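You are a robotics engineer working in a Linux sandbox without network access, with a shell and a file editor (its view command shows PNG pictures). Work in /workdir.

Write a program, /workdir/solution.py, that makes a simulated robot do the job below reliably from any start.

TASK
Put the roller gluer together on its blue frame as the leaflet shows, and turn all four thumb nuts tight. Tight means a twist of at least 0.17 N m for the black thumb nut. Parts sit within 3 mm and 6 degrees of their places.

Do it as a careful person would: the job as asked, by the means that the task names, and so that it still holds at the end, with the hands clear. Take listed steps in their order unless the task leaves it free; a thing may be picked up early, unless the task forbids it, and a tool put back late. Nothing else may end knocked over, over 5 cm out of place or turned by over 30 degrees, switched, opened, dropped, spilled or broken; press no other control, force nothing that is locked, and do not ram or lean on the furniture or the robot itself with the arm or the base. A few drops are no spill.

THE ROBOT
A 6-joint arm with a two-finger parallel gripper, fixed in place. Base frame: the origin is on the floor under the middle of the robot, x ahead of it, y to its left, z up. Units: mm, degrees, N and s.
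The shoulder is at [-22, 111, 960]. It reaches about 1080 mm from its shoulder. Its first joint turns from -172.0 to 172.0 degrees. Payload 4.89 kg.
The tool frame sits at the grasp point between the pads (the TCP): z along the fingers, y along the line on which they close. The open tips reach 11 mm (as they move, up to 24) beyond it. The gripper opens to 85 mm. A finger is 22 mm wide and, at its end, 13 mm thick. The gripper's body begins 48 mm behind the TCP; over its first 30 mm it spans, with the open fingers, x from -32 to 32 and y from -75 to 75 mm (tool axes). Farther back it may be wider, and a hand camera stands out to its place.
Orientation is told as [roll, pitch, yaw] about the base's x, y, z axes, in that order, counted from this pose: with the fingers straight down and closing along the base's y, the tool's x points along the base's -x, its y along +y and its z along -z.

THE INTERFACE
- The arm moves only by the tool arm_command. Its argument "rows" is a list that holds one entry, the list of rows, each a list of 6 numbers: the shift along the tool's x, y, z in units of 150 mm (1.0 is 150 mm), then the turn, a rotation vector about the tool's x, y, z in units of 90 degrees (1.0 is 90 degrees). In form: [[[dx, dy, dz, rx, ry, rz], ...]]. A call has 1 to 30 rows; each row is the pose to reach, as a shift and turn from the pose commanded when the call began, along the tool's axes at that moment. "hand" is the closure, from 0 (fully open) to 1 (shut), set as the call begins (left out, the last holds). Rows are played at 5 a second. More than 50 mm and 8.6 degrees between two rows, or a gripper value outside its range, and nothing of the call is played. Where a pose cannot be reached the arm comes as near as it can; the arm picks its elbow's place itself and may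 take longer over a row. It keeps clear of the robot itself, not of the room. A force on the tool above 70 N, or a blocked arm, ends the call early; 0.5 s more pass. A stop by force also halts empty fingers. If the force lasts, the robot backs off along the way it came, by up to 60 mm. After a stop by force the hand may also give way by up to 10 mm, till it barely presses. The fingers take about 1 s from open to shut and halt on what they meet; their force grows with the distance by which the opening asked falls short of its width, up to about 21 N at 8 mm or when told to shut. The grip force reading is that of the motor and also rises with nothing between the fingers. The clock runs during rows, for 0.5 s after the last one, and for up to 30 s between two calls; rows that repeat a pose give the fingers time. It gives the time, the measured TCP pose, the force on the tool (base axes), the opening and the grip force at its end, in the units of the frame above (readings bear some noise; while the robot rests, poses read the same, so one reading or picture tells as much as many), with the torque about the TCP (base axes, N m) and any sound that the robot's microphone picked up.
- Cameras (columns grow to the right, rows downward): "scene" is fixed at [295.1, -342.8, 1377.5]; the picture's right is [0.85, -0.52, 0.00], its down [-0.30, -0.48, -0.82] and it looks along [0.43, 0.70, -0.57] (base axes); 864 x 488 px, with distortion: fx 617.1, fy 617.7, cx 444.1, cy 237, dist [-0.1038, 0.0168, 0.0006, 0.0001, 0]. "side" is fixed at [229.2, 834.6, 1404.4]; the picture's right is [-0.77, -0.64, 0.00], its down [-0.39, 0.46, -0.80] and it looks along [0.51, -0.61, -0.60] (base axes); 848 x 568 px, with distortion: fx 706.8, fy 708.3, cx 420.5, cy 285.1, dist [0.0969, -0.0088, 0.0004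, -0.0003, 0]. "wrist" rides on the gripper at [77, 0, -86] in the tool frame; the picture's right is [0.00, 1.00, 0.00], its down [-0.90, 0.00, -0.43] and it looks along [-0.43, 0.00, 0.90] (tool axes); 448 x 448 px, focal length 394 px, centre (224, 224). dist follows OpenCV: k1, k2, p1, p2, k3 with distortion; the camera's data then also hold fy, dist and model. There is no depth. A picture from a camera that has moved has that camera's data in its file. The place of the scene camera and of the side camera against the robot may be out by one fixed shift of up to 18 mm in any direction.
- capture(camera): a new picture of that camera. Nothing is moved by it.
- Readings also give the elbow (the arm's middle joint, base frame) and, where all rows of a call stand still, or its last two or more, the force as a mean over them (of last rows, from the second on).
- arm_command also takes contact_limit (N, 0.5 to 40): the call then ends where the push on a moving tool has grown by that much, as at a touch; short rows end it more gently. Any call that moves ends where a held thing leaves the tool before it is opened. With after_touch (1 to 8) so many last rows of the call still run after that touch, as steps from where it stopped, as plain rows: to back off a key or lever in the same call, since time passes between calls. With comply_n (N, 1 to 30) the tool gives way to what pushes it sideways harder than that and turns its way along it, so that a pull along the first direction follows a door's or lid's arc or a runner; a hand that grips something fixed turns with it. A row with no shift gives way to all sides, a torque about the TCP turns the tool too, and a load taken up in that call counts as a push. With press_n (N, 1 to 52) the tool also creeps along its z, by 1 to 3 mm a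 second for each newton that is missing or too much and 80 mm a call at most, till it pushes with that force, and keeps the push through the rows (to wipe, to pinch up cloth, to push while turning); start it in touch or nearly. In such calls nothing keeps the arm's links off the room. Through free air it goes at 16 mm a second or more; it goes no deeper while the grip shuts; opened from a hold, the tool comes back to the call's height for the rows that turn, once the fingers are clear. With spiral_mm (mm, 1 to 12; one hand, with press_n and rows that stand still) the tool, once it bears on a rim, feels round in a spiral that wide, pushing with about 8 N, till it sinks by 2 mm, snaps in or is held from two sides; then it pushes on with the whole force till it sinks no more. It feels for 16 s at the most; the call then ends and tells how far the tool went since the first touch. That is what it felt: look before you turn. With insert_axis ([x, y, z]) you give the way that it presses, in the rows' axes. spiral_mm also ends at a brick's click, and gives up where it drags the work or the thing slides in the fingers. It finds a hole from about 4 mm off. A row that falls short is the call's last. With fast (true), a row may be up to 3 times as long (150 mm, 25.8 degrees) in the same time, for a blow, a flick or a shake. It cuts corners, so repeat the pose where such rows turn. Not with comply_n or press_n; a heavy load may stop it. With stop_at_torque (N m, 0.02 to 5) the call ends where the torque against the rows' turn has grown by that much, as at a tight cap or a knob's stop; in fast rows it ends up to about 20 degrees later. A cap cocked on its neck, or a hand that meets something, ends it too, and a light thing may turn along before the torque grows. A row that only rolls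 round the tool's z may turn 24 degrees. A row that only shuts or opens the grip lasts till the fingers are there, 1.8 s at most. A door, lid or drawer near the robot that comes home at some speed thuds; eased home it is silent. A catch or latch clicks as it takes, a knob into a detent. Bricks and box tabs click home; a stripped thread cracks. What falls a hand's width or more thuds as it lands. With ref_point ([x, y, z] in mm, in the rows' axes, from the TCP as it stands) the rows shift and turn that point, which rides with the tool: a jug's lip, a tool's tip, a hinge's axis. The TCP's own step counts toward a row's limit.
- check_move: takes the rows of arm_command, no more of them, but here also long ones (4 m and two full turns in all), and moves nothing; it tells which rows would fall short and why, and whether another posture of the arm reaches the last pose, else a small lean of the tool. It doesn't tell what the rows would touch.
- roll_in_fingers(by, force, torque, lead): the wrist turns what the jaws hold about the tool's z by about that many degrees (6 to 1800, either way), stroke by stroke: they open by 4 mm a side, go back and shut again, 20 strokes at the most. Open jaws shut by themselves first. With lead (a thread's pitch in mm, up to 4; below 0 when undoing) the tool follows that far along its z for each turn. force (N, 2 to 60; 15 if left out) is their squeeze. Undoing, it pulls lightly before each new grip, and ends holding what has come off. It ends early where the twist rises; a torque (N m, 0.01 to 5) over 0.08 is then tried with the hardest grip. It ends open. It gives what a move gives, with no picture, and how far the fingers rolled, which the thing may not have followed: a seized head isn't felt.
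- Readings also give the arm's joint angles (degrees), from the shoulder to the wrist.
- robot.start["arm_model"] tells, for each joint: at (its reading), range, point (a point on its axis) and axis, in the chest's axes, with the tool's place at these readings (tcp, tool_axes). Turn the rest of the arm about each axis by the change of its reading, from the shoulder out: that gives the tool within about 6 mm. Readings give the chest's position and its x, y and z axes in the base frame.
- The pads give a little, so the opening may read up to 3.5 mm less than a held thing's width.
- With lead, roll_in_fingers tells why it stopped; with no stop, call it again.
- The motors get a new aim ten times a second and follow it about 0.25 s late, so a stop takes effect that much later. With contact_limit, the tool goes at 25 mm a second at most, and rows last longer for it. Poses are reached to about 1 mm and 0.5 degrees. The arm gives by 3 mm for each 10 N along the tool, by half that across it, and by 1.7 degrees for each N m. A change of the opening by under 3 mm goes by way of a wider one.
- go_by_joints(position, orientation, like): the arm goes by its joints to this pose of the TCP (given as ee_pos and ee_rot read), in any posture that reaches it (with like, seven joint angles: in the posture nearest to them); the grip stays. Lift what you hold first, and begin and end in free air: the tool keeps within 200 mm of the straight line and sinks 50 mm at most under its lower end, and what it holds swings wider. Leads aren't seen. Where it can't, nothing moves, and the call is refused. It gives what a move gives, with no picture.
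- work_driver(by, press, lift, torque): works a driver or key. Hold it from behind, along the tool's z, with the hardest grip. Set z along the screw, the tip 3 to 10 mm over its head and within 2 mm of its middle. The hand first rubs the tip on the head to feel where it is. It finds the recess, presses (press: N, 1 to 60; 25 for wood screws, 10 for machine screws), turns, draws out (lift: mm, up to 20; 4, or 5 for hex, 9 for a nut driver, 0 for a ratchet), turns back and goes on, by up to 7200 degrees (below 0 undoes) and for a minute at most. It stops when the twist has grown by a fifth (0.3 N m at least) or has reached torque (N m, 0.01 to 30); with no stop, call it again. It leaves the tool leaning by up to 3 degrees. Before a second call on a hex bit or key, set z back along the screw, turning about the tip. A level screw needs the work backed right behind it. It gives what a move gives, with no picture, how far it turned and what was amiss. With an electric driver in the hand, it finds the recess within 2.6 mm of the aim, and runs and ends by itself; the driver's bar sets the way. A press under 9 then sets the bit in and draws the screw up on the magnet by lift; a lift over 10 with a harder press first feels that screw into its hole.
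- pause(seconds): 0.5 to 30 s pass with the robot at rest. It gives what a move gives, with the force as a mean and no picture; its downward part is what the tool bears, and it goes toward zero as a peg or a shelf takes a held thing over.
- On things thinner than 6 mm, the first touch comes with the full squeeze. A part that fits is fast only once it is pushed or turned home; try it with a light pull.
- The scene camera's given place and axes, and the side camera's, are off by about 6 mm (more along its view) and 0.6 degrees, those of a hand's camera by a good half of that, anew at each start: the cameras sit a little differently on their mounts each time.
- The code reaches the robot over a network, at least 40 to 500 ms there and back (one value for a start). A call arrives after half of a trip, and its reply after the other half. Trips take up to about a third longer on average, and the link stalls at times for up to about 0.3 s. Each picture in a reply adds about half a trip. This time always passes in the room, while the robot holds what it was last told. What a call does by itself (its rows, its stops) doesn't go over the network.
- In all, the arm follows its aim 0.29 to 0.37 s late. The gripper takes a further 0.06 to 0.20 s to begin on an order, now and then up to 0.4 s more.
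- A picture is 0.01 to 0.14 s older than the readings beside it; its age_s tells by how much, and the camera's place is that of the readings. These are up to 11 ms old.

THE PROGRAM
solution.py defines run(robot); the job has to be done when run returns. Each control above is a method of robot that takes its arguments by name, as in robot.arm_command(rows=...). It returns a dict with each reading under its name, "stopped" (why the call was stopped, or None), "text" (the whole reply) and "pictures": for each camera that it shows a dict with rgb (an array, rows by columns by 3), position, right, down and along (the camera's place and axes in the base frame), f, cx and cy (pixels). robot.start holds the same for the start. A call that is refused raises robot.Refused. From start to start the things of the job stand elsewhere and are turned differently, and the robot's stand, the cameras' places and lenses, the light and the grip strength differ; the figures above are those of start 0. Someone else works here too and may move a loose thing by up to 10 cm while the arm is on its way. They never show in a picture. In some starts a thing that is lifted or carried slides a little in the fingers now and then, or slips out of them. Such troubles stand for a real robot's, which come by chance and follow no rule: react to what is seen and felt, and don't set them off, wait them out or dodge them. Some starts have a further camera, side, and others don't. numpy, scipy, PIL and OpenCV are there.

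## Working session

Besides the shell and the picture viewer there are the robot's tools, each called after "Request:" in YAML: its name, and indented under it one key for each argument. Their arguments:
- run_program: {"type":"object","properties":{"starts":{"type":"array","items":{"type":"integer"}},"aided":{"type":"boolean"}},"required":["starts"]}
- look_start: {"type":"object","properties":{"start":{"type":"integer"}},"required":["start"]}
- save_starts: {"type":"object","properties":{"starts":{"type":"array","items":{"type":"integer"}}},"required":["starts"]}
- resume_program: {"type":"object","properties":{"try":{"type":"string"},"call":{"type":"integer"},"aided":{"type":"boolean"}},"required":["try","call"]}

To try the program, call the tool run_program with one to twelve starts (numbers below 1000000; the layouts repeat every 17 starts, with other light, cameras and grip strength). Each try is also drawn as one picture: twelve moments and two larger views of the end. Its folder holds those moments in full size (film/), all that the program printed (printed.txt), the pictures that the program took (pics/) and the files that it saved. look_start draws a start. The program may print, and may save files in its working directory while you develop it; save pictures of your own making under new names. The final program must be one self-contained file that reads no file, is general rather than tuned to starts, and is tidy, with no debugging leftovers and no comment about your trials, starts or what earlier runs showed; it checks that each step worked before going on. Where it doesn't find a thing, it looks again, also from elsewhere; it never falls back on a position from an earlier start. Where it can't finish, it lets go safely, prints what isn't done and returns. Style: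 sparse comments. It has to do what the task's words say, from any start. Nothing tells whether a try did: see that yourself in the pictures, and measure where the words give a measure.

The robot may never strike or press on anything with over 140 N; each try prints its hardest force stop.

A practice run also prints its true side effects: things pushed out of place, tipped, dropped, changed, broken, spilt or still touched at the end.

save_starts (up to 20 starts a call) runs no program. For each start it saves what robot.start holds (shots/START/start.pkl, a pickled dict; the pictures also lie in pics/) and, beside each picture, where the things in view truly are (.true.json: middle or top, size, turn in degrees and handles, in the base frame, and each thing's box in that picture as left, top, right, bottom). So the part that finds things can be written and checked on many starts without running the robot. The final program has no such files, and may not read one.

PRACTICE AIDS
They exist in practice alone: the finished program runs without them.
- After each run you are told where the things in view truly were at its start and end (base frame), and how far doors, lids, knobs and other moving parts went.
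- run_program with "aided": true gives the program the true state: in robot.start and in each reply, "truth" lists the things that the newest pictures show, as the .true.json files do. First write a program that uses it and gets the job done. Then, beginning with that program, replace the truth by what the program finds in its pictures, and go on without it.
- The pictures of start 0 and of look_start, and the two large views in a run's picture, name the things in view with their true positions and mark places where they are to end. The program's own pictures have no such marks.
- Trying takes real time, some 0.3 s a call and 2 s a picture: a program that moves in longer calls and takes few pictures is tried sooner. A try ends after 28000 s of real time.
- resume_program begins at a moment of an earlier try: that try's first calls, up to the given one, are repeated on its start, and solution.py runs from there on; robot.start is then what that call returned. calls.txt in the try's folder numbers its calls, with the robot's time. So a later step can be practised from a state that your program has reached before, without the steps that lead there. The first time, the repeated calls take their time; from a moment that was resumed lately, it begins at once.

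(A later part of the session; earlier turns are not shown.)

```bash
cd /workdir && cat src/g_job.py
```

```text
# ---------------------------------------------------------------- the job

SURVEY = ((200, -30), (200, 170), (0, 190), (-210, 190), (-210, -30))


class Unfinished(Exception):
    pass


class Upset(Exception):
    """A move ended early, or what was held is gone."""


def seated(step, T, within=2.2):
    shift, swing = min((gap(T, place) for place in step.goal @ equals(step.kind)), key=lambda g: g[1])
    if step.kind.spin is not None:
        swing = min(angle(T[:3, :3] @ step.kind.spin, S[:3, :3] @ step.kind.spin) for S in equals(step.kind))
    return shift < within and swing < 2 * within


class Job:
    def __init__(self, robot):
        self.robot, self.arm, self.bench = robot, Arm(robot), Bench()
        self.held, self.hold, self.grip_width, self.done = None, None, 0, []

    # -- moving and looking

    def space(self, *without):
        return Space(self.arm, self.bench, self.bench.others(self.held, *without), lenient=bool(self.held))

    def site(self, *added):
        return Space(self.arm, self.bench, self.bench.others(*self.bench.loose()) + list(added))

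    def check(self, went_through=True):
        if not went_through or self.held and self.arm.width < self.grip_width - 2.5:
            raise Upset

    def travel(self, T, opening=None):
        """Goes to T over whatever stands between; the slow last stretch lets the arm settle there."""
        arm, near = self.arm, self.arm.within_reach(raised(T, 14))
        points = [hand_shape(round(width)).skin for width in {arm.width, opening or arm.width}]
        points += [apply(self.hold, self.held.shape.skin)] if self.held else []
        up, across, down = self.space().route(arm.tool, near, np.vstack(points))
        if gap(arm.tool, up[-1])[0] > 3:
            self.check(arm.play(arm.rows(up, 20)))
        hand = {} if opening is None else {"hand": closure(opening)}
        self.check(arm.play(arm.rows(across + down, 30 if self.held else 42) + arm.line(near, T, 3) + [T], **hand))

    def look(self):
        view = self.arm.look()
        if not self.held:
            self.bench.chart(view)
        return view

    def viewpoint(self, target, distance, roll=0, lean=-18):
        """A pose from which the hand's camera looks at the target, leaning outward as far as the reach asks."""
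        arm, target = self.arm, np.array(target, float)
        side = cross(unit((target - arm.shoulder) * (1, 1, 0)), Z)
        for outward in range(0, 64, 4):
            T = arm.rolled(raised(pose(target), 200)[:3, 3], -Z, roll) @ pose(R=turn(Y, -lean))
            T = pose(target, turn(side, outward) @ T[:3, :3])
            camera = T @ arm.mount
            T = shifted(T, target - distance * camera[:3, 2] - camera[:3, 3])
            if arm.reaches(T, 12):
                break
        return arm.within_reach(T)

    def view_of(self, target, distance, roll=0, lean=-18):
        T = self.viewpoint(target, distance, roll, lean)
        space = self.space()
        self.travel(raised(T, max(space.overlap(space.easy, T, hand_shape(85).skin) + 15, space.arm_overlap(T) + 15, 0)))
        return self.look()

    # -- finding the frame and the parts

    def frame_guesses(self, view):
        found = []
        for _, p in sorted(blobs(view, "blue", 75, 30), key=lambda blob: -blob[0])[:4]:
            if 300 < norm((p - self.arm.shoulder)[:2]) < 1000:
                found += scan(FRAME, view, [flat(p[0], p[1], 0, yaw) @ flat(0, 25, 0) for yaw in range(0, 360, 15)], 24)[:1]
        return sorted(found, key=lambda guess: -guess[0])

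    def find_frame(self):
        arm, pictures = self.arm, self.robot.start["pictures"]
        guesses = [guess for camera in ("scene", "side") if camera in pictures
                   for guess in self.frame_guesses(View(pictures[camera], arm.origin))]
        places = [apply(T, (0, -30, 30)) for score, T in sorted(guesses, key=lambda guess: -guess[0])[:3] if score > 0.2]
        places += [arm.shoulder * (1, 1, 0) + turn(Z, bearing) @ (650, 0, 30) for bearing in (0, 25, -25, 50, -50, 75, -75)]
        for place in places:
            self.check(arm.move(self.viewpoint(place, 360, lean=-15), 40, rest=2))
            view = arm.look()
            for score, F in self.frame_guesses(view)[:1]:
                if score > 0.4 and (views := self.measure_frame(F, view)):
                    return views
        raise Unfinished("the blue frame was not found")

    def measure_frame(self, F, first):
        """Looks at the frame from all sides, corrects the camera's mount, and makes the frame's axes the working axes."""
        arm, views = self.arm, [first]
        for roll, lean, distance in ((0, 5, 250), (95, 10, 270), (160, -15, 300), (-95, 10, 270)):
            self.check(arm.move(self.viewpoint(apply(F, (0, -25, 55)), distance, roll, lean), 40, rest=2))
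            views.append(arm.look())
        F = search(FRAME, F, views, leeway((5, 5, 3), (0, 0, 4)))[0]
        F, support = calibrate(arm.mount, F, views, (8, 6, 4, 3, 2))
        if support < 0.55:
            arm.mount[:] = GIVEN_MOUNT
            return None
        for x, y in SURVEY:
            self.check(arm.move(self.viewpoint(apply(F, (x, y, 0)), 370), 40, rest=2))
            views.append(arm.look())
        F = calibrate(arm.mount, F, views, (4, 3, 2, 2, 1.5, 1.5))[0]
        arm.rebase(F)
        for view in views:
            view.tool = inv(F) @ view.tool
        return views

    def survey(self):
        bench, views = self.bench, self.find_frame()
        bench.find_cradle(views)
        bench.stock(views)
        for view in views:
            bench.chart(view)
        for x, y in ((0, -40), *SURVEY):
            bench.stock(views)
            if not bench.missing():
                break
            views = views[-9:] + [self.view_of((x, y, 0), 340, 90)]
        bench.foreign = bench.unknown() > 0

    def review(self, view, *known):
        """Forgets the loose parts that are no longer where the view should show them."""
        for thing in self.bench.loose():
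            if thing not in (self.held, *known):
                stencil = Stencil(view, thing.shape, thing.T, self.bench.others(thing))
                if stencil.share > 0.7 and stencil.score(thing.T[None])[0] < 0.3 and not self.bench.follow(thing, [view]):
                    self.bench.lose(thing)

    def seek(self, *kinds):
        """Looks again where something was amiss, and then all over the bench for what was lost or is of these kinds."""
        bench, views = self.bench, []
        doubtful = [(*thing.T[:2, 3], 0) for thing in bench.doubtful]
        places = doubtful + [(0, -40, 40)] + [(x, y, 0) for x, y in SURVEY]
        for n, (roll, place) in enumerate(itertools.product((0, 90, -90), places)):
            wanted = {*kinds, *(thing.kind for thing in bench.doubtful)}
            if n >= len(doubtful) and not wanted & {*bench.missing()}:
                break
            views = views[-3:] + [self.view_of(place, 340, roll)]
            self.review(views[-1])
            bench.stock(views)
            bench.stock(views, wanted)
        bench.doubtful = []

    # -- taking and laying down

    def take(self, thing, plan, *purpose):
        arm, bench = self.arm, self.bench
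        for _ in range(4):
            above = arm.within_reach(raised(thing.T @ plan.G, 70))
            self.travel(above, plan.opening)
            count, view = len(bench.things), self.look()
            if not bench.follow(thing, [view]):
                bench.lose(thing)
            self.review(view, thing)
            if len(bench.things) < count:
                return False
            T = thing.T @ plan.G
            if self.space().cost(T, plan.width, plan.opening) == np.inf:
                plan = self.space().pick(thing, *purpose)
                if not plan:
                    return False
            elif max(gap(above, arm.within_reach(raised(T, 70)))) < 3:
                break
        T = thing.T @ plan.G
        arrived = self.close_in(T)
        if arrived:
            arm.grip(0)
        if not arrived or not 0.85 * plan.width - 4 < arm.width < plan.width + 3:
            thing.shunned.append(T)
            bench.doubtful.append(thing)
            if arrived:
                arm.grip(plan.opening)
            return False
        hold = inv(arm.tool) @ T @ inv(plan.H)
        self.held, self.grip_width, thing.shunned = thing, arm.width, []
        self.hold = shifted(hold, (inv(plan.H) - hold)[1, 3] * Y)
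        return True

    def close_in(self, T):
        """Lowers the open hand to T; False if it touches something or does not get there."""
        arm = self.arm
        rows = arm.rows([arm.within_reach(raised(T, height)) for height in (55, 30)] + [raised(T, 9)], 8)
        for _ in range(3):
            if not arm.play(rows + arm.line(rows[-1] if rows else arm.tool, T, 3) + [T], contact_limit=6):
                return False
            if not 1.6 < gap(arm.tool, T)[0] < 4.5:
                break
            rows = []
        return gap(arm.tool, T)[0] < 2.5

    def release(self, opening):
        thing, self.held = self.held, None
        thing.T = levelled(thing.kind, self.arm.tool @ self.hold)
        self.arm.grip(opening)
        return thing

    def parking(self):
        """A pose on the bare bench for the held part, from which it can be taken again with ease."""
        arm, bench, kind, G = self.arm, self.bench, self.held.kind, inv(self.hold)
        space = Space(arm, bench, bench.others(self.held) + [Thing(step.kind.shape, step.goal) for step in STEPS], lenient=True)
        free = bench.bare & (space.easy[::COARSE, ::COARSE] == 0)
        room = COARSE * ndimage.distance_transform_edt(free)
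        far = np.maximum(np.linalg.norm((bench.cells - arm.shoulder)[..., :2], axis=2) - 850, 0)
        merit = np.minimum(room, kind.radius + 35) - 0.3 * far - 0.02 * np.linalg.norm(bench.cells - arm.tool[:3, 3], axis=2)
        turns, costs = stances(kind, G)
        R, opening, options = turns[costs.argmin()], min(self.grip_width + 12, 85), []
        for _ in range(30):
            i = np.unravel_index(merit.argmax(), merit.shape)
            for yaw in range(0, 360, 20):
                T = kind.resting(turn(Z, yaw) @ R, *bench.cells[i][:2])
                i0, i1 = np.clip((apply(T, kind.shape.skin)[:, :2] - MAP_CORNER) // COARSE, 0, np.array(room.shape) - 1).astype(int).T
                clear = room[i0, i1].min()
                if clear > 0:
                    options.append((space.cost(T @ G, self.grip_width, opening) - 0.3 * min(clear, 25) - 0.2 * merit[i], T))
            merit[np.linalg.norm(bench.cells - bench.cells[i], axis=2) < 25] = -1e3
        best = None
        for cost, T in sorted((option for option in options if option[0] < np.inf), key=lambda option: option[0])[:6]:
            again = space.pick(Thing(kind.shape, levelled(kind, T), kind), next(step for step in STEPS if step.kind is kind), self.site())
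            if again and (best is None or cost + again.cost < best[0]):
                best = cost + again.cost, T
        if best is None:
            raise Unfinished(f"no room to lay down the {kind.name}")
        return best[1]

    def touch_down(self, depth):
        T = self.parking() @ inv(self.hold)
        self.travel(raised(T, 15))
        self.arm.move(raised(T, -depth), 2, contact_limit=3)
        self.check()

    def lay_down(self):
        self.touch_down(8)
        thing = self.release(self.grip_width + 12)
        thing.T = rested(thing.kind, thing.T)

    def set_aside(self, thing, seen=()):
        plan = self.space().pick(thing)
        if not plan:
            self.uncover(thing, seen)
        elif self.take(thing, plan):
            self.lay_down()

    def uncover(self, thing, seen=()):
        """Moves away one of the neighbours that keep the hand from a thing."""
        near = [other for other in self.bench.loose() if other not in (thing, *seen) and apart(thing, other) < 60]
        near.sort(key=lambda other: (not self.space(other).pick(thing), apart(thing, other)))
        if not near:
            raise Unfinished(f"the {thing.kind.name} cannot be gripped")
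        self.set_aside(near[0], (thing, *seen))

    def in_the_way(self, step, thing, plan):
        """A loose part that would hinder this step, or be hard to get at after it."""
        site = self.site()
        seat, after = site.seat(step, plan.H, plan.width), self.site(Thing(step.kind.shape, step.goal))
        points = apply(step.goal, step.kind.shape.skin)
        if seat:
            points = np.vstack([points, apply(raised(seat.place, seat.above) @ plan.H, hand_shape(round(plan.width + RELEASE)).skin)])
        for other in self.bench.loose():
            if other is not thing and norm((other.T - step.goal)[:2, 3]) < 190:
                if (lookup(grown(self.bench.heights([other], False), 4), points) - points[:, 2]).max() > -3:
                    return other
                later = after.pick(other)
                if (not later or later.cost > 15) and (now := site.pick(other)) and (not later or later.cost > now.cost + 10):
                    return other
        return None

    def fetch(self, step):
        if self.bench.doubtful:
            self.seek()
        if not self.bench.loose(step.kind):
            self.seek(step.kind)
        if not self.bench.loose(step.kind):
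            raise Unfinished(f"no {step.kind.name} was found")
        for thing in self.bench.loose(step.kind):
            if self.accept(step, thing):
                return None
            if step.kind is NUT and seated(step, shifted(thing.T, -2.5 * Z), 4.5):
                return self.tighten(step, thing)
        space, site = self.space(), self.site()
        plans = [(space.pick(thing, step, site), thing) for thing in self.bench.loose(step.kind) if not self.bench.pinned(thing)]
        plans = [(plan, thing) for plan, thing in plans if plan]
        if not plans:
            return self.uncover(self.bench.loose(step.kind)[0])
        plan, thing = min(plans, key=lambda option: option[0].cost)
        if other := self.in_the_way(step, thing, plan):
            return self.set_aside(other)
        self.take(thing, plan, step, site)

    # -- putting parts in

    def sight_held(self, view):
        """Measures how the part lies between the fingers, assuming no more slip than the picture calls for."""
        kind, axes = self.held.kind, view.tool[:3, :3]
        T, others = view.tool @ self.hold, self.bench.others(self.held)
        seen = Sighting(kind, T, [view], leeway((2, 0.3, 2), (0.3, 2, 0.3), axes), others)
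        if not seen.sound or seen.merit < 1.85:
            spread = leeway((5, 0.3, 5), (0.3, 10, 0.3), axes)
            rival = Sighting(kind, search(kind.shape, T, [view], spread, others, 4)[0], [view], spread, others)
            seen = max(seen, rival, key=lambda s: s.merit)
        if not seen.plausible:
            return False
        if math.radians(gap(seen.T, T)[1]) * kind.shape.radius < 1.4:
            seen = Sighting(kind, pose(seen.T[:3, 3], T[:3, :3]), [view], leeway((2, 0.5, 2), 0, axes), others)
            still = Sighting(kind, T, [view], leeway((1, 1, 0), 0), others)
            if gap(still.T, T)[0] < 1 and still.edges + still.colour > seen.edges + seen.colour - 0.16:
                seen = still
        self.hold = inv(view.tool) @ seen.T
        return True

    def insert(self, step):
        arm, shift, failures = self.arm, None, 0
        for _ in range(8):
            seat = self.space().seat(step, inv(self.hold), self.grip_width + 1)
            if not seat or failures > 2:
                break
            hover = raised(seat.place, step.entry + HOVER) @ inv(self.hold)
            if shift is not None and max(gap(hover, arm.tool)) < 4:
                if self.lower(step, shifted(seat.place, shift), seat.above):
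                    return self.let_go(step, seat)
                failures += 1
            self.travel(hover)
            view = self.look()
            F = refine(FRAME, np.eye(4), [view], leeway((0.5, 0.5, 0), 0), self.bench.things[1:], (2, 1.5))[0]
            shift = np.clip(F[:3, 3], -1, 1) if self.sight_held(view) else None
        self.lay_down()

    def lower(self, step, place, above):
        """Lowers the part from just over the frame until it is home, feeling for the way in where it catches."""
        arm, T = self.arm, place @ inv(self.hold)
        outward = X if place[0, 3] > 0 else -X

        def height():
            return (arm.tool - T)[2, 3]

        def descend(start, limit, drift=0.0):
            end = shifted(start, ((T - start)[2, 3] + (above or -2.5)) * Z + drift * outward)
            arm.play([start] * 2 + arm.line(start, end, 5), contact_limit=limit)
            self.check()
            return height() < above + 2.2

        # Bearings are kept outward in their guides, clear of the rollers' shoulders.
        drift = 0.7 * (step.kind in (LOWER, MIDDLE, TOP))
        if descend(raised(T, step.entry + HOVER / 2), 5, drift) and step.kind is not NUT:
            return True
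        if step.kind is NUT:
            return self.start_thread(step)
        if height() > step.entry - 2.5:
            arm.feel(5, 2.5)
            self.check()
            if height() > step.entry - 1.5:
                return False
            if descend(arm.tool, 7, drift):
                return True
        line = arm.tool
        for size, way in itertools.product((1.1, 2.0), (outward, -outward, Y, -Y)):
            if descend(shifted(line, size * way + ((arm.tool - line)[2, 3] + 1.5) * Z), 8):
                return True
        return height() < above + 3.2

    def start_thread(self, step):
        """Turns the held nut onto its stud; True if it then resists a light pull."""
        arm = self.arm
        arm.play([arm.tool] * 2, press_n=4)
        tool, room = inv(step.goal) @ arm.tool, np.clip(160 - arm.roll(arm.tool), 16, 180)
        arm.play([step.goal @ flat(0, 0, 0, -degrees) @ tool for degrees in np.arange(8, room, 8)], press_n=4)
        self.check()
        free = arm.move(raised(arm.tool, 5), 2.5, contact_limit=7)
        self.check()
        return not free

    def let_go(self, step, seat):
        thing = self.release(self.grip_width + 1 + RELEASE)
        thing.T = seat.place
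        if step.kind is NUT:
            thing.T = raised(seat.place, step.entry)
            return self.tighten(step, thing)
        return self.inspect(step, thing)

    def tighten(self, step, nut):
        arm = self.arm
        self.travel(arm.rolled(apply(step.goal, (0, 0, (nut.T - step.goal)[2, 3] + 21)), -Z, 0), 36)
        nut.T, nut.tight = step.goal, any(arm.twist(1200) and arm.twist(90) for _ in range(3))
        if self.inspect(step, nut) and not nut.fitted:
            raise Unfinished("a thumb nut does not screw down tight")

    def inspect(self, step, thing):
        """Looks whether the part has stayed in its place; False if it is nowhere near."""
        arm, others = self.arm, self.bench.others(thing)
        points, space = apply(thing.T, thing.shape.skin[::5]), self.space()
        options = [arm.within_reach(shifted(arm.tool, 65 * Z + arm.tool[:3, :2] @ (x, y))) for x in (0, -30) for y in (0, 50, -50)]
        options = [raised(T, max(space.overlap(space.easy, T, hand_shape(60).skin) + 12, 0)) for T in options]
        options.sort(key=lambda T: gap(T, arm.tool)[0] / 400 - arm.would_show(T, points, others))
        for T in options[:2]:
            self.travel(T, max(arm.width, 60))
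            view = self.look()
            if self.bench.follow(thing, [view], free=True):
                ray = unit(thing.T[:3, 3] - view.eye)
                thing.T = shifted(thing.T, ray * np.clip((step.goal - thing.T)[:3, 3] @ ray, -2, 2))
                self.accept(step, thing)
                return True
        self.bench.lose(thing)
        return False

    def accept(self, step, thing):
        if seated(step, thing.T) and (thing.tight or step.kind is not NUT):
            thing.T, thing.fitted = step.goal, True
            self.done.append(step)
        return thing.fitted

    # -- the whole

    def recover(self):
        """After an upset: notes the loss of the held part, and puts it down on bare bench if the fingers caught it askew."""
        arm, thing = self.arm, self.held
        arm.note(self.robot.pause(seconds=1))
        if thing and abs(arm.width - self.grip_width) > 2.5:
            opening = max(self.grip_width, arm.width) + 12
            if arm.width > 0.7:
                self.grip_width, self.hold = arm.width, shifted(self.hold, thing.shape.radius * Z)
                self.touch_down(thing.shape.radius)
            self.bench.lose(self.release(opening))
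        arm.move(arm.within_reach(raised(arm.tool, 25)), 8)

    def work(self):
        upset = False
        for number, step in enumerate(STEPS):
            for _ in range(30):
                if len(self.done) > number:
                    break
                try:
                    if upset:
                        self.recover()
                    elif self.held:
                        self.insert(step)
                    else:
                        self.fetch(step)
                    upset = False
                except (Upset, self.robot.Refused):
                    upset = True
            if len(self.done) <= number:
                raise Unfinished(f"the {step.kind.name} would not go in")

    def withdraw(self):
        """Puts down whatever is still held, and takes the hand up and clear."""
        arm, troubles = self.arm, (Unfinished, Upset, self.robot.Refused)
        with contextlib.suppress(*troubles):
            if self.held:
                self.lay_down()
        with contextlib.suppress(*troubles):
            if self.held:
                arm.move(raised(arm.tool, -200), 5, contact_limit=3)
                self.release(self.grip_width + 12)
            arm.move(arm.within_reach(raised(arm.tool, max(260 - arm.tool[2, 3], 0))), 20)


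def run(robot):
    job = Job(robot)
    try:
        job.survey()
        job.work()
        print("The gluer is together, and its four thumb nuts are tight.")
    except (Unfinished, Upset, robot.Refused) as why:
        print(f"Stopped: {str(why) or 'a move ended early'}.")
        print("Not fitted:", ", ".join(step.kind.name for step in STEPS[len(job.done):]))
    job.withdraw()
```

```bash
cd /workdir && cat src/e_world.py src/f_plan.py
```

```text
# ---------------------------------------------------------------- the bench, in the frame's axes

ON_BENCH = leeway((3, 3, 0), (0, 0, 5))
MAP_CORNER, MAP_SIZE, COARSE = np.array([-520, -340]), np.array([1000, 840]), 4


def lookup(grid, p):
    i = np.clip(np.rint(p[..., :2] - MAP_CORNER).astype(int), 0, MAP_SIZE - 1)
    return grid[i[..., 0], i[..., 1]]


def grown(grid, by):
    return cv2.dilate(grid, cv2.getStructuringElement(cv2.MORPH_ELLIPSE, (2 * by + 1, 2 * by + 1)))


def levelled(kind, T):
    """The same pose of a round part, spun on its axis so that its y is level."""
    if kind.spin is None or abs(T[2, :3] @ kind.spin) > 0.999:
        return T
    axis = T[:3, :3] @ kind.spin
    y = unit(np.cross(Z, axis))
    return pose(T[:3, 3], np.column_stack([axis, y, np.cross(axis, y)] if kind.spin is X else [np.cross(y, axis), y, axis]))


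def rested(kind, T):
    """The pose made level if the part lies nearly flat on the bench."""
    if kind.spin is not X:
        up = np.eye(3)[np.abs(T[2, :3]).argmax()] * np.sign(T[2, :3])
        flat_pose = kind.resting(turn(unit(cross(T[:3, :3] @ up, Z)), angle(T[:3, :3] @ up, Z)) @ T[:3, :3], *T[:2, 3])
        if gap(T, flat_pose)[0] < 3 and gap(T, flat_pose)[1] < 8:
            T = flat_pose
    return levelled(kind, T)


def apart(a, b):
    return b.shape.distance(apply(inv(b.T) @ a.T, a.shape.skin)).min()


def possible(thing, others):
    """Whether a thing could lie there: borne by something, and sunk into nothing."""
    near = [other for other in others if norm((other.T - thing.T)[:3, 3]) < other.shape.radius + thing.shape.radius + 5]
    return -3.5 < min([apply(thing.T, thing.shape.skin)[:, 2].min()] + [apart(thing, other) for other in near]) < 4


class Sighting:
    """A pose of a part fitted to views, and how well it fits."""

    def __init__(self, kind, T, views, spread, others, reaches=(4, 3, 2, 1.5)):
        views = [view for view in views if view.shows(apply(T, kind.shape.skin[::7]), others).mean() > 0.15]
        self.T, self.colour, self.edges, self.evidence, self.share, self.ground = T, 0, 0, -1e9, 0, 0
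        if not views:
            return
        T, found, count = refine(kind.shape, T, views, spread, others, reaches)
        self.T, self.edges, self.evidence = T, found / max(count, 20), found - 1.8 * (count - found)
        stencils = [Stencil(view, kind.shape, T, others) for view in views]
        self.colour, self.share = colour_score(stencils, T[None])[0], max(s.share for s in stencils)
        self.ground = np.concatenate([s.ground(T, others) for s in stencils] + [[0]]).mean()

    @property
    def merit(self):
        return self.colour + self.edges + min(self.ground, 0.6) / 2

    @property
    def sound(self):
        return self.colour > 0.35 and self.edges > 0.55 and self.merit > 1.5 or self.colour > 0.1 and self.edges > 0.88

    @property
    def plausible(self):
        """Good enough for a part that is expected there."""
        return self.sound or self.colour > 0.15 and self.edges > 0.7


class Bench:
    def __init__(self):
        self.things, self.doubtful = [Thing(FRAME, np.eye(4))], []
        axes = [np.arange(a, a + n, COARSE) for a, n in zip(MAP_CORNER, MAP_SIZE)]
        self.cells = np.stack(np.meshgrid(*axes, [0], indexing="ij"), -1)[:, :, 0].astype(float)
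        self.bare, self.covered, self.foreign = np.zeros((3, *self.cells.shape[:2]), bool)

    def others(self, *things):
        return [thing for thing in self.things if thing not in things]

    def loose(self, kind=None):
        return [thing for thing in self.things if thing.kind and not thing.fitted and kind in (None, thing.kind)]

    def missing(self):
        return [kind for kind in KINDS for _ in range(kind.count - sum(thing.kind is kind for thing in self.things))]

    def lose(self, thing):
        self.things.remove(thing)
        self.doubtful.append(thing)

    def pinned(self, thing):
        """Whether another loose part lies over this one."""
        above = cv2.erode(self.heights([other for other in self.loose() if other is not thing], False), np.ones((3, 3)))
        p = apply(thing.T, thing.shape.skin)
        return (lookup(above, p) - p[:, 2]).max() > 8

    def chart(self, view):
        """Notes where the view shows bare bench, and where something that is not known."""
        cells = self.cells.reshape(-1, 3)
        shown = np.flatnonzero(view.shows(cells, self.things))
        u, v = np.rint(view.project(cells[shown])).astype(int).T
        bare = view.likeness[0, v, u] > 0.5
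        self.bare.flat[shown[bare]] = self.covered.flat[shown[~bare]] = True

    def within(self, p):
        """Whether a place is on the known bench, and not on something that stood there before the work began."""
        away = np.linalg.norm((self.cells - p)[..., :2], axis=2)
        return self.bare[away < 70].any() and self.foreign[away < 12].sum() < 12

    def unknown(self):
        """Coarse heights for what is not modelled: low clutter anywhere, and the leaflets that lean back behind the work."""
        clutter = cv2.morphologyEx((self.covered & ~self.bare).astype(np.uint8), cv2.MORPH_OPEN, np.ones((3, 3)))
        behind = self.cells[..., 1]
        bare = cv2.morphologyEx(self.bare.astype(np.uint8), cv2.MORPH_OPEN, np.ones((3, 3))) > 0
        foot = ndimage.grey_closing(np.where(bare, behind, -1e3).max(1), 21)
        known = (foot > 200) & ((behind > foot[:, None]) & (clutter > 0)).any(1)
        usual = np.median(foot[known]) if known.any() else 1e3
        foot = np.where(known, foot, np.maximum(foot, usual))
        return np.maximum(18 * clutter, np.clip(1.8 * (behind - foot[:, None]), 0, 290)).astype(np.float32)

    def heights(self, things, unknown=True):
        grid = np.repeat(np.repeat(self.unknown(), COARSE, 0), COARSE, 1) if unknown else np.zeros(MAP_SIZE, np.float32)
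        for thing in things:
            lo, patch = thing.relief()
            i, j = lo - MAP_CORNER
            if min(i, j) >= 0:
                window = grid[i:i + patch.shape[0], j:j + patch.shape[1]]
                np.maximum(window, patch[:window.shape[0], :window.shape[1]], out=window)
        return grid

    def guesses(self, kind, place, view, others, tumbled):
        poses = []
        for rest in kind.rests if tumbled else kind.rests[:1]:
            upright = abs(rest[2, 2]) > 0.9
            for yaw in range(0, 360 if kind is GLUE_ROLLER or not upright else 1 if kind.spin is Z else 180, 15):
                T = kind.resting(turn(Z, yaw) @ rest, 0, 0)
                poses.append(pose(view.at_height(view.project(place), T[2, 3]), T[:3, :3]))
        return scan(kind.shape, view, poses, 0.6 * kind.radius, others)

    def identify(self, kind, guesses, views, others, tumbled):
        """The best fit that can be had from these guesses."""
        shape, (top, T) = kind.shape, guesses[0]
        views = sorted(views, key=lambda v: norm(v.eye - T[:3, 3]) / (0.01 + v.shows(apply(T, shape.skin[::7]), others).mean() ** 2))[:3]
        found = []
        for score, T in guesses[:10 if tumbled else 4]:
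            if score < 0.6 * top or found and max(s.merit for s in found) > 1.95 and not tumbled:
                break
            found.append(Sighting(kind, search(shape, T, views, ON_BENCH, others, 1)[0], views, ON_BENCH, others))
            if tumbled or kind.spin is X:
                ray = np.r_[unit(views[0].eye - T[:3, 3]) * 12, 0, 0, 0]
                spread = np.column_stack([leeway(3, (0, 10, 6) if kind.spin is X else 12, T[:3, :3]), ray])
                T = search(shape, nudged(T, ray), views, spread, others, 4)[0]
                found.append(Sighting(kind, T, views, spread / 2, others))
        best = max(found, key=lambda s: s.merit)
        flips = [turn(axis, 180) for axis in ((X, Y, Z) if tumbled else (Z,) if kind is FEED else ())]
        rivals = [Sighting(kind, best.T @ pose(R=R), views, leeway((2, 2, 1), 1), others)
                  for R in flips if not any(np.allclose(R, S) for S in kind.same)]
        return max([best] + [s for s in rivals if s.colour > best.colour - 0.1], key=lambda s: s.evidence)

    def find(self, kind, views, tumbled=False, but=None):
        """Yields sightings of parts of this kind that are not yet known, the likeliest first."""
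        def new(p, view):
            alike = [t for t in self.others(but)[1:] if any(s.paint == kind.paint for s in t.shape.solids)]
            return view.shows(p + [(0, 0, 0), (5, 0, 0), (-5, 0, 0), (0, 5, 0), (0, -5, 0)], alike).mean() > 0.5

        height, leads = kind.resting(np.eye(3), 0, 0)[2, 3], []
        spots = [(contrast, p, view) for view in (views[-1:] if tumbled else views)
                 for contrast, p in blobs(view, kind.paint, kind.radius, height) if not tumbled or self.within(p)]
        spots.sort(key=lambda spot: -spot[0])
        for contrast, p, view in spots:
            if len(leads) < 12 and contrast > 0.25 * spots[0][0] and sum(norm(p - q) < 20 for _, q, _ in leads) < 2 and new(p, view):
                leads.append((self.guesses(kind, p, view, self.others(but), tumbled), p, view))
        for guesses, p, view in sorted(leads, key=lambda lead: -lead[0][0][0])[:2 * kind.count + 3]:
            if guesses[0][0] > 0.2 and new(p, view):
                seen = self.identify(kind, guesses, views, self.others(but), tumbled)
                if seen.sound and seen.ground > 0.35 and possible(Thing(kind.shape, seen.T), self.others(but)):
                    yield seen

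    def find_cradle(self, views):
        guesses = [scan(CRADLE, view, [flat(p[0], p[1], 0, yaw) for yaw in range(0, 180, 15)], 24, self.things)[0]
                   for view in views for contrast, p in blobs(view, "wood", 60, 20) if contrast > 0.15 and norm(p) < 320]
        if guesses:
            T, score = search(CRADLE, max(guesses, key=lambda guess: guess[0])[1], views, leeway((8, 8, 0), (0, 0, 5)), self.things)
            if score > 0.3:
                self.things.append(Thing(CRADLE, refine(CRADLE, T, views, ON_BENCH, self.things)[0]))

    def stock(self, views, fallen=None):
        """Adds the parts that the views show, up to the number in the kit; fallen kinds may lie any way up."""
        for kind in KINDS:
            missing, found = self.missing().count(kind), []
            if not missing or fallen is not None and kind not in fallen:
                continue
            for seen in self.find(kind, views, tumbled=fallen is not None):
                found.append((seen.merit, Thing(kind.shape, rested(kind, seen.T), kind)))
                self.things.append(found[-1][1])
                if sum(merit > 1.9 for merit, _ in found) >= missing:
                    break
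            for _, thing in sorted(found, key=lambda item: -item[0])[missing:]:
                self.things.remove(thing)

    def follow(self, thing, views, free=False):
        """Fits a known part anew to these views; False if they do not show it there."""
        kind, others = thing.kind, self.others(thing)
        free = free or kind.spin is X or abs(apply(thing.T, thing.shape.skin)[:, 2].min()) > 0.01
        spread = leeway(2, 2) if free else ON_BENCH
        seen = Sighting(kind, thing.T, views, spread, others)
        if not seen.sound or seen.merit < 1.8:
            rival = Sighting(kind, search(thing.shape, thing.T, views, 2 * spread, others)[0], views, spread, others)
            seen = max(seen, rival, key=lambda s: s.merit)
        if seen.plausible:
            thing.T = rested(kind, seen.T)
        return seen.plausible


# ---------------------------------------------------------------- planning

# A grasp is the tool's pose in the part's axes: G as it comes, H once the jaws have pulled the part square.
Grasp = collections.namedtuple("Grasp", "cost G H width span")
Plan = collections.namedtuple("Plan", "cost G H width opening")
Seat = collections.namedtuple("Seat", "cost place above")
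REGRASP, RELEASE, TALLEST_PART = 40, 4, 42
ARM_RADIUS = 54
UNDERSIDE = np.array([(x, y, -math.sqrt(ARM_RADIUS ** 2 - x * x - y * y))
                      for x in range(-48, 49, 8) for y in range(-48, 49, 8) if math.hypot(x, y) < ARM_RADIUS - 3])


def tilt(T):
    return np.degrees(np.arccos(np.clip(-T[..., 2, 2], -1, 1)))


def raised(T, by):
    return shifted(T, by * Z)


def square_grasps(middle, closing, width, half, pitch):
    """Grasps on one pair of faces, each with the patch that it touches; a broad hold near the middle is cheapest."""
    patch = np.stack(np.meshgrid(*(np.linspace(-h, h, 1 + int(2 * h)) for h in half)), -1).reshape(-1, 3)
    for degrees in range(0, 360, pitch):
        z = turn(closing, degrees) @ (-Z if closing is not Z else X)
        x = cross(closing, z)
        across, along = patch @ x, patch @ z
        for depth, aside in itertools.product((3, 5, 6.5, 8, 9.5, 11, 14, 18, 24), (0, -4, 4, -8, 8, -14, 14, -22, 22, -32, 32)):
            tip = along.min() + depth
            touch = (np.abs(across - aside) < 9.5) & (along < tip - 0.9)
            if not touch.any() or tip > along.max() + 14:
                continue
            bite, breadth = tip - along[touch].min(), max(np.ptp(across[touch]), np.ptp(along[touch]))
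            cost = 0.4 * abs(aside) + 0.1 * abs(depth - 12) + 0.2 * max(11 - bite, 0) ** 2 + 0.4 * max(9 - breadth, 0) ** 2
            G = pose(middle + aside * x + (tip - tip_reach(width)) * z, np.column_stack([x, closing, z]))
            if breadth > 3:
                yield Grasp(cost, G, G, width, width), patch[touch] + middle, degrees


def skewed(grasp, touched):
    """Ways to come at a grasp askew, for what is too far off to be taken squarely."""
    cost, H, _, width, _ = grasp
    hub = touched.mean(0)
    if width < 6:
        hub[2] = touched[:, 2].max()
        outward = H[:3, 1] * np.sign(H[:3, 1] @ hub)
        for a in (20, 25, 30, 35):
            R = turn(cross(Z, outward), a)
            G = shifted(pose(R=R) @ shifted(H, -hub), hub + 9 * R @ outward)
            yield Grasp(cost + 15 + a / 2, G, raised(H, -9 * math.tan(math.radians(a))), width, 21)
    elif width < 50 and -0.75 < H[2, 2] < -0.45:
        for a in (-30, -15, 15, 30):
            yield Grasp(cost + 15 + abs(a), shifted(flat(0, 0, 0, a) @ shifted(H, -hub), hub), H, width, width + 0.6 * abs(a))


@functools.lru_cache(None)
def grasps(kind):
    """All grasps on a kind of part, as columns."""
    found, flip = [], flat(0, 0, 0, 180)
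    spins = [np.eye(4)] if kind.spin is None else [pose(R=turn(kind.spin, a)) for a in range(-90, 90, 15)]
    for rank, (middle, closing, width, half) in enumerate(kind.grips):
        pitch = 360 if closing is kind.spin else 10 if kind.spin is X or width < 6 else 5
        for grasp, touched, degrees in square_grasps(middle, closing, width, half, pitch):
            options = [grasp] if width >= 6 else []
            if kind.spin is None and np.ptp(touched, axis=0).max() > 9 and (degrees % 15 == 0 if width >= 6 else grasp.G[2, 2] < -0.8):
                options += skewed(grasp, touched)
            found += [g._replace(cost=g.cost + 6 * min(rank, 2), G=S @ g.G @ F, H=S @ g.H @ F)
                      for g in options for S in spins for F in (np.eye(4), flip)]
    return Grasp(*(np.array(column) for column in zip(*found)))


@functools.lru_cache(None)
def equals(kind):
    """The turns that leave the part looking the same."""
    spins = [np.eye(3)] if kind.spin is None else [turn(kind.spin, a) for a in range(0, 360, 15)]
    return np.array([pose(R=S @ R) for R in kind.same for S in spins])


def stances(kind, G):
    """The ways to stand a part on the bench, and what each costs if it is held so; upright is cheapest."""
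    turns = np.array([rest @ half @ S[:3, :3] for rest in kind.rests for S in equals(kind)
                      for half in (np.eye(3), turn(Z, 180))[:1 + (abs(rest[2, 2]) < 0.9)]])
    wrong = np.array([min(angle(R[2], S[2, :3]) for S in equals(kind)) for R in turns])
    lean = np.degrees(np.arccos(np.clip(-G[..., :3, 2] @ turns[:, 2].T, -1, 1)))
    return turns, np.where(lean < 63, wrong + 0.3 * lean + 30 * np.abs(G[..., :3, 1] @ turns[:, 2].T), np.inf)


@functools.lru_cache(None)
def prospects(kind):
    """For each grasp, the tool's least lean over the part's place, and the cost of standing the part on the bench instead."""
    G = grasps(kind).H
    return tilt(equals(kind)[::1 if kind.spin is not Z else 24, None] @ G).min(0), stances(kind, G)[1].min(1)


def steepest(kind):
    return 8 if kind is NUT else 32


class Space:
    """Room for the arm among these things. Plans keep a margin that a hold, once taken, may use up."""

    def __init__(self, arm, bench, things, lenient=False):
        heights = bench.heights(things)
        self.arm, self.give = arm, 2.2 * lenient
        self.snug, self.easy = grown(heights, 1 if lenient else 2), grown(heights, 6)

    def overlap(self, grid, T, points):
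        p = apply(T, points)
        return (lookup(grid, p) - p[:, 2]).max()

    def arm_overlap(self, T):
        p = self.arm.bones(T)[:, None] + UNDERSIDE
        return (lookup(self.easy, p) - p[..., 2]).max()

    def cost(self, T, width, opening):
        """What it costs to hold something this wide at T and to open that far there; inf where there is no room."""
        hand = hand_shape(round(opening)).skin + (0, 0, tip_reach(width) - tip_reach(opening))
        if not self.arm.reaches(T) or self.overlap(self.snug, T, hand) > self.give - 1.2 or self.arm_overlap(T) > 2 * self.give:
            return np.inf
        tight = 4 * (self.overlap(self.easy, T, hand) > -1.2) + max(self.arm_overlap(T) + 15, 0) + max(30 - self.arm.slack(T), 0) / 4
        return tight + (self.arm.roll(T) / 110) ** 2

    def seat(self, step, G, width):
        """How best to put in a part that is held so: the part's pose, and how far above that it has to be let go."""
        places = step.goal @ equals(step.kind)
        best, opening = None, min(width + RELEASE, 85)
        for lean, place in sorted(zip(tilt(places @ G), places), key=lambda item: item[0]):
            if lean > steepest(step.kind) + self.give or best and best.cost < 0.6 * lean:
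                break
            T = place @ G
            above = max(self.overlap(self.snug, T, hand_shape(round(opening)).skin) + 2, 0) if step.slide else 0
            if above <= step.slide + self.give and self.arm.slack(raised(T, step.entry + HOVER)) > 3:
                cost = 0.6 * lean + 0.2 * above + self.cost(raised(T, above), width, opening)
                if cost < (best.cost if best else np.inf):
                    best = Seat(cost, place, above)
        return best

    def pick(self, thing, step=None, site=None):
        """The best way to take hold of a thing, for this step at this site, or else just to move it."""
        kind = thing.kind
        costs, G, H, widths, spans = grasps(kind)
        lean, stand = prospects(kind)
        tools = thing.T @ G
        costs = costs + 0.25 * tilt(tools) + 20 * np.abs(tools[:, 2, 1])
        for T in thing.shunned:
            costs = costs + 20 * (np.abs(tools - T)[:, :3] * (8, 8, 8, 0.3) < 1).all((1, 2))
        aside = stand + REGRASP * bool(step)
        direct = (lean < steepest(kind)) & bool(step)
        least = costs + np.where(direct, 0.6 * lean, aside)
        free = (tilt(tools) < 63) & np.isfinite(least)
        for x, y in itertools.product((-11, 11), (-1, 1)):
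            tips = np.column_stack(np.broadcast_arrays(x, y * (spans / 2 + 7), tip_reach(spans), 1))
            p = np.einsum("nij,nj->ni", tools, tips)
            free &= lookup(self.snug, p) < p[:, 2] - 1
        best = None
        for i in sorted(np.flatnonzero(free), key=least.item):
            bound = best.cost - 1 if best else np.inf
            if least[i] >= bound:
                break
            openings = np.minimum(spans[i] + np.array([13, 7]), 85)
            room, opening = min((self.cost(tools[i], spans[i], w) + 3 * k, w) for k, w in enumerate(openings))
            if least[i] + room < bound:
                seat = direct[i] and site.seat(step, H[i], widths[i])
                cost = costs[i] + room + (seat.cost if seat else aside[i])
                if cost < bound:
                    best = Plan(cost, G[i], H[i], widths[i], opening)
        return best

    def route(self, A, B, points):
        """The way from A to B as three stretches: straight up, across over what stands between, and straight down."""
        roomy = np.maximum(grown(self.easy, 6), TALLEST_PART)
        across = [A] + self.arm.line(A, B, 12)
        z = [T[2, 3] + max(self.overlap(roomy, T, points) + 10, self.arm_overlap(T), 0) for T in across]
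        z = ndimage.maximum_filter1d(z, 3, mode="nearest") if len(z) > 3 else np.full(len(z), max(z))
        z = np.minimum(np.maximum.accumulate(z), np.maximum.accumulate(z[::-1])[::-1])
        across = [raised(T, height - T[2, 3]) for T, height in zip(across, z)]
        stretches = self.arm.line(A, across[0], 10), across, self.arm.line(across[-1], B, 10)
        return [[self.arm.within_reach(T) for T in stretch] for stretch in stretches]
```

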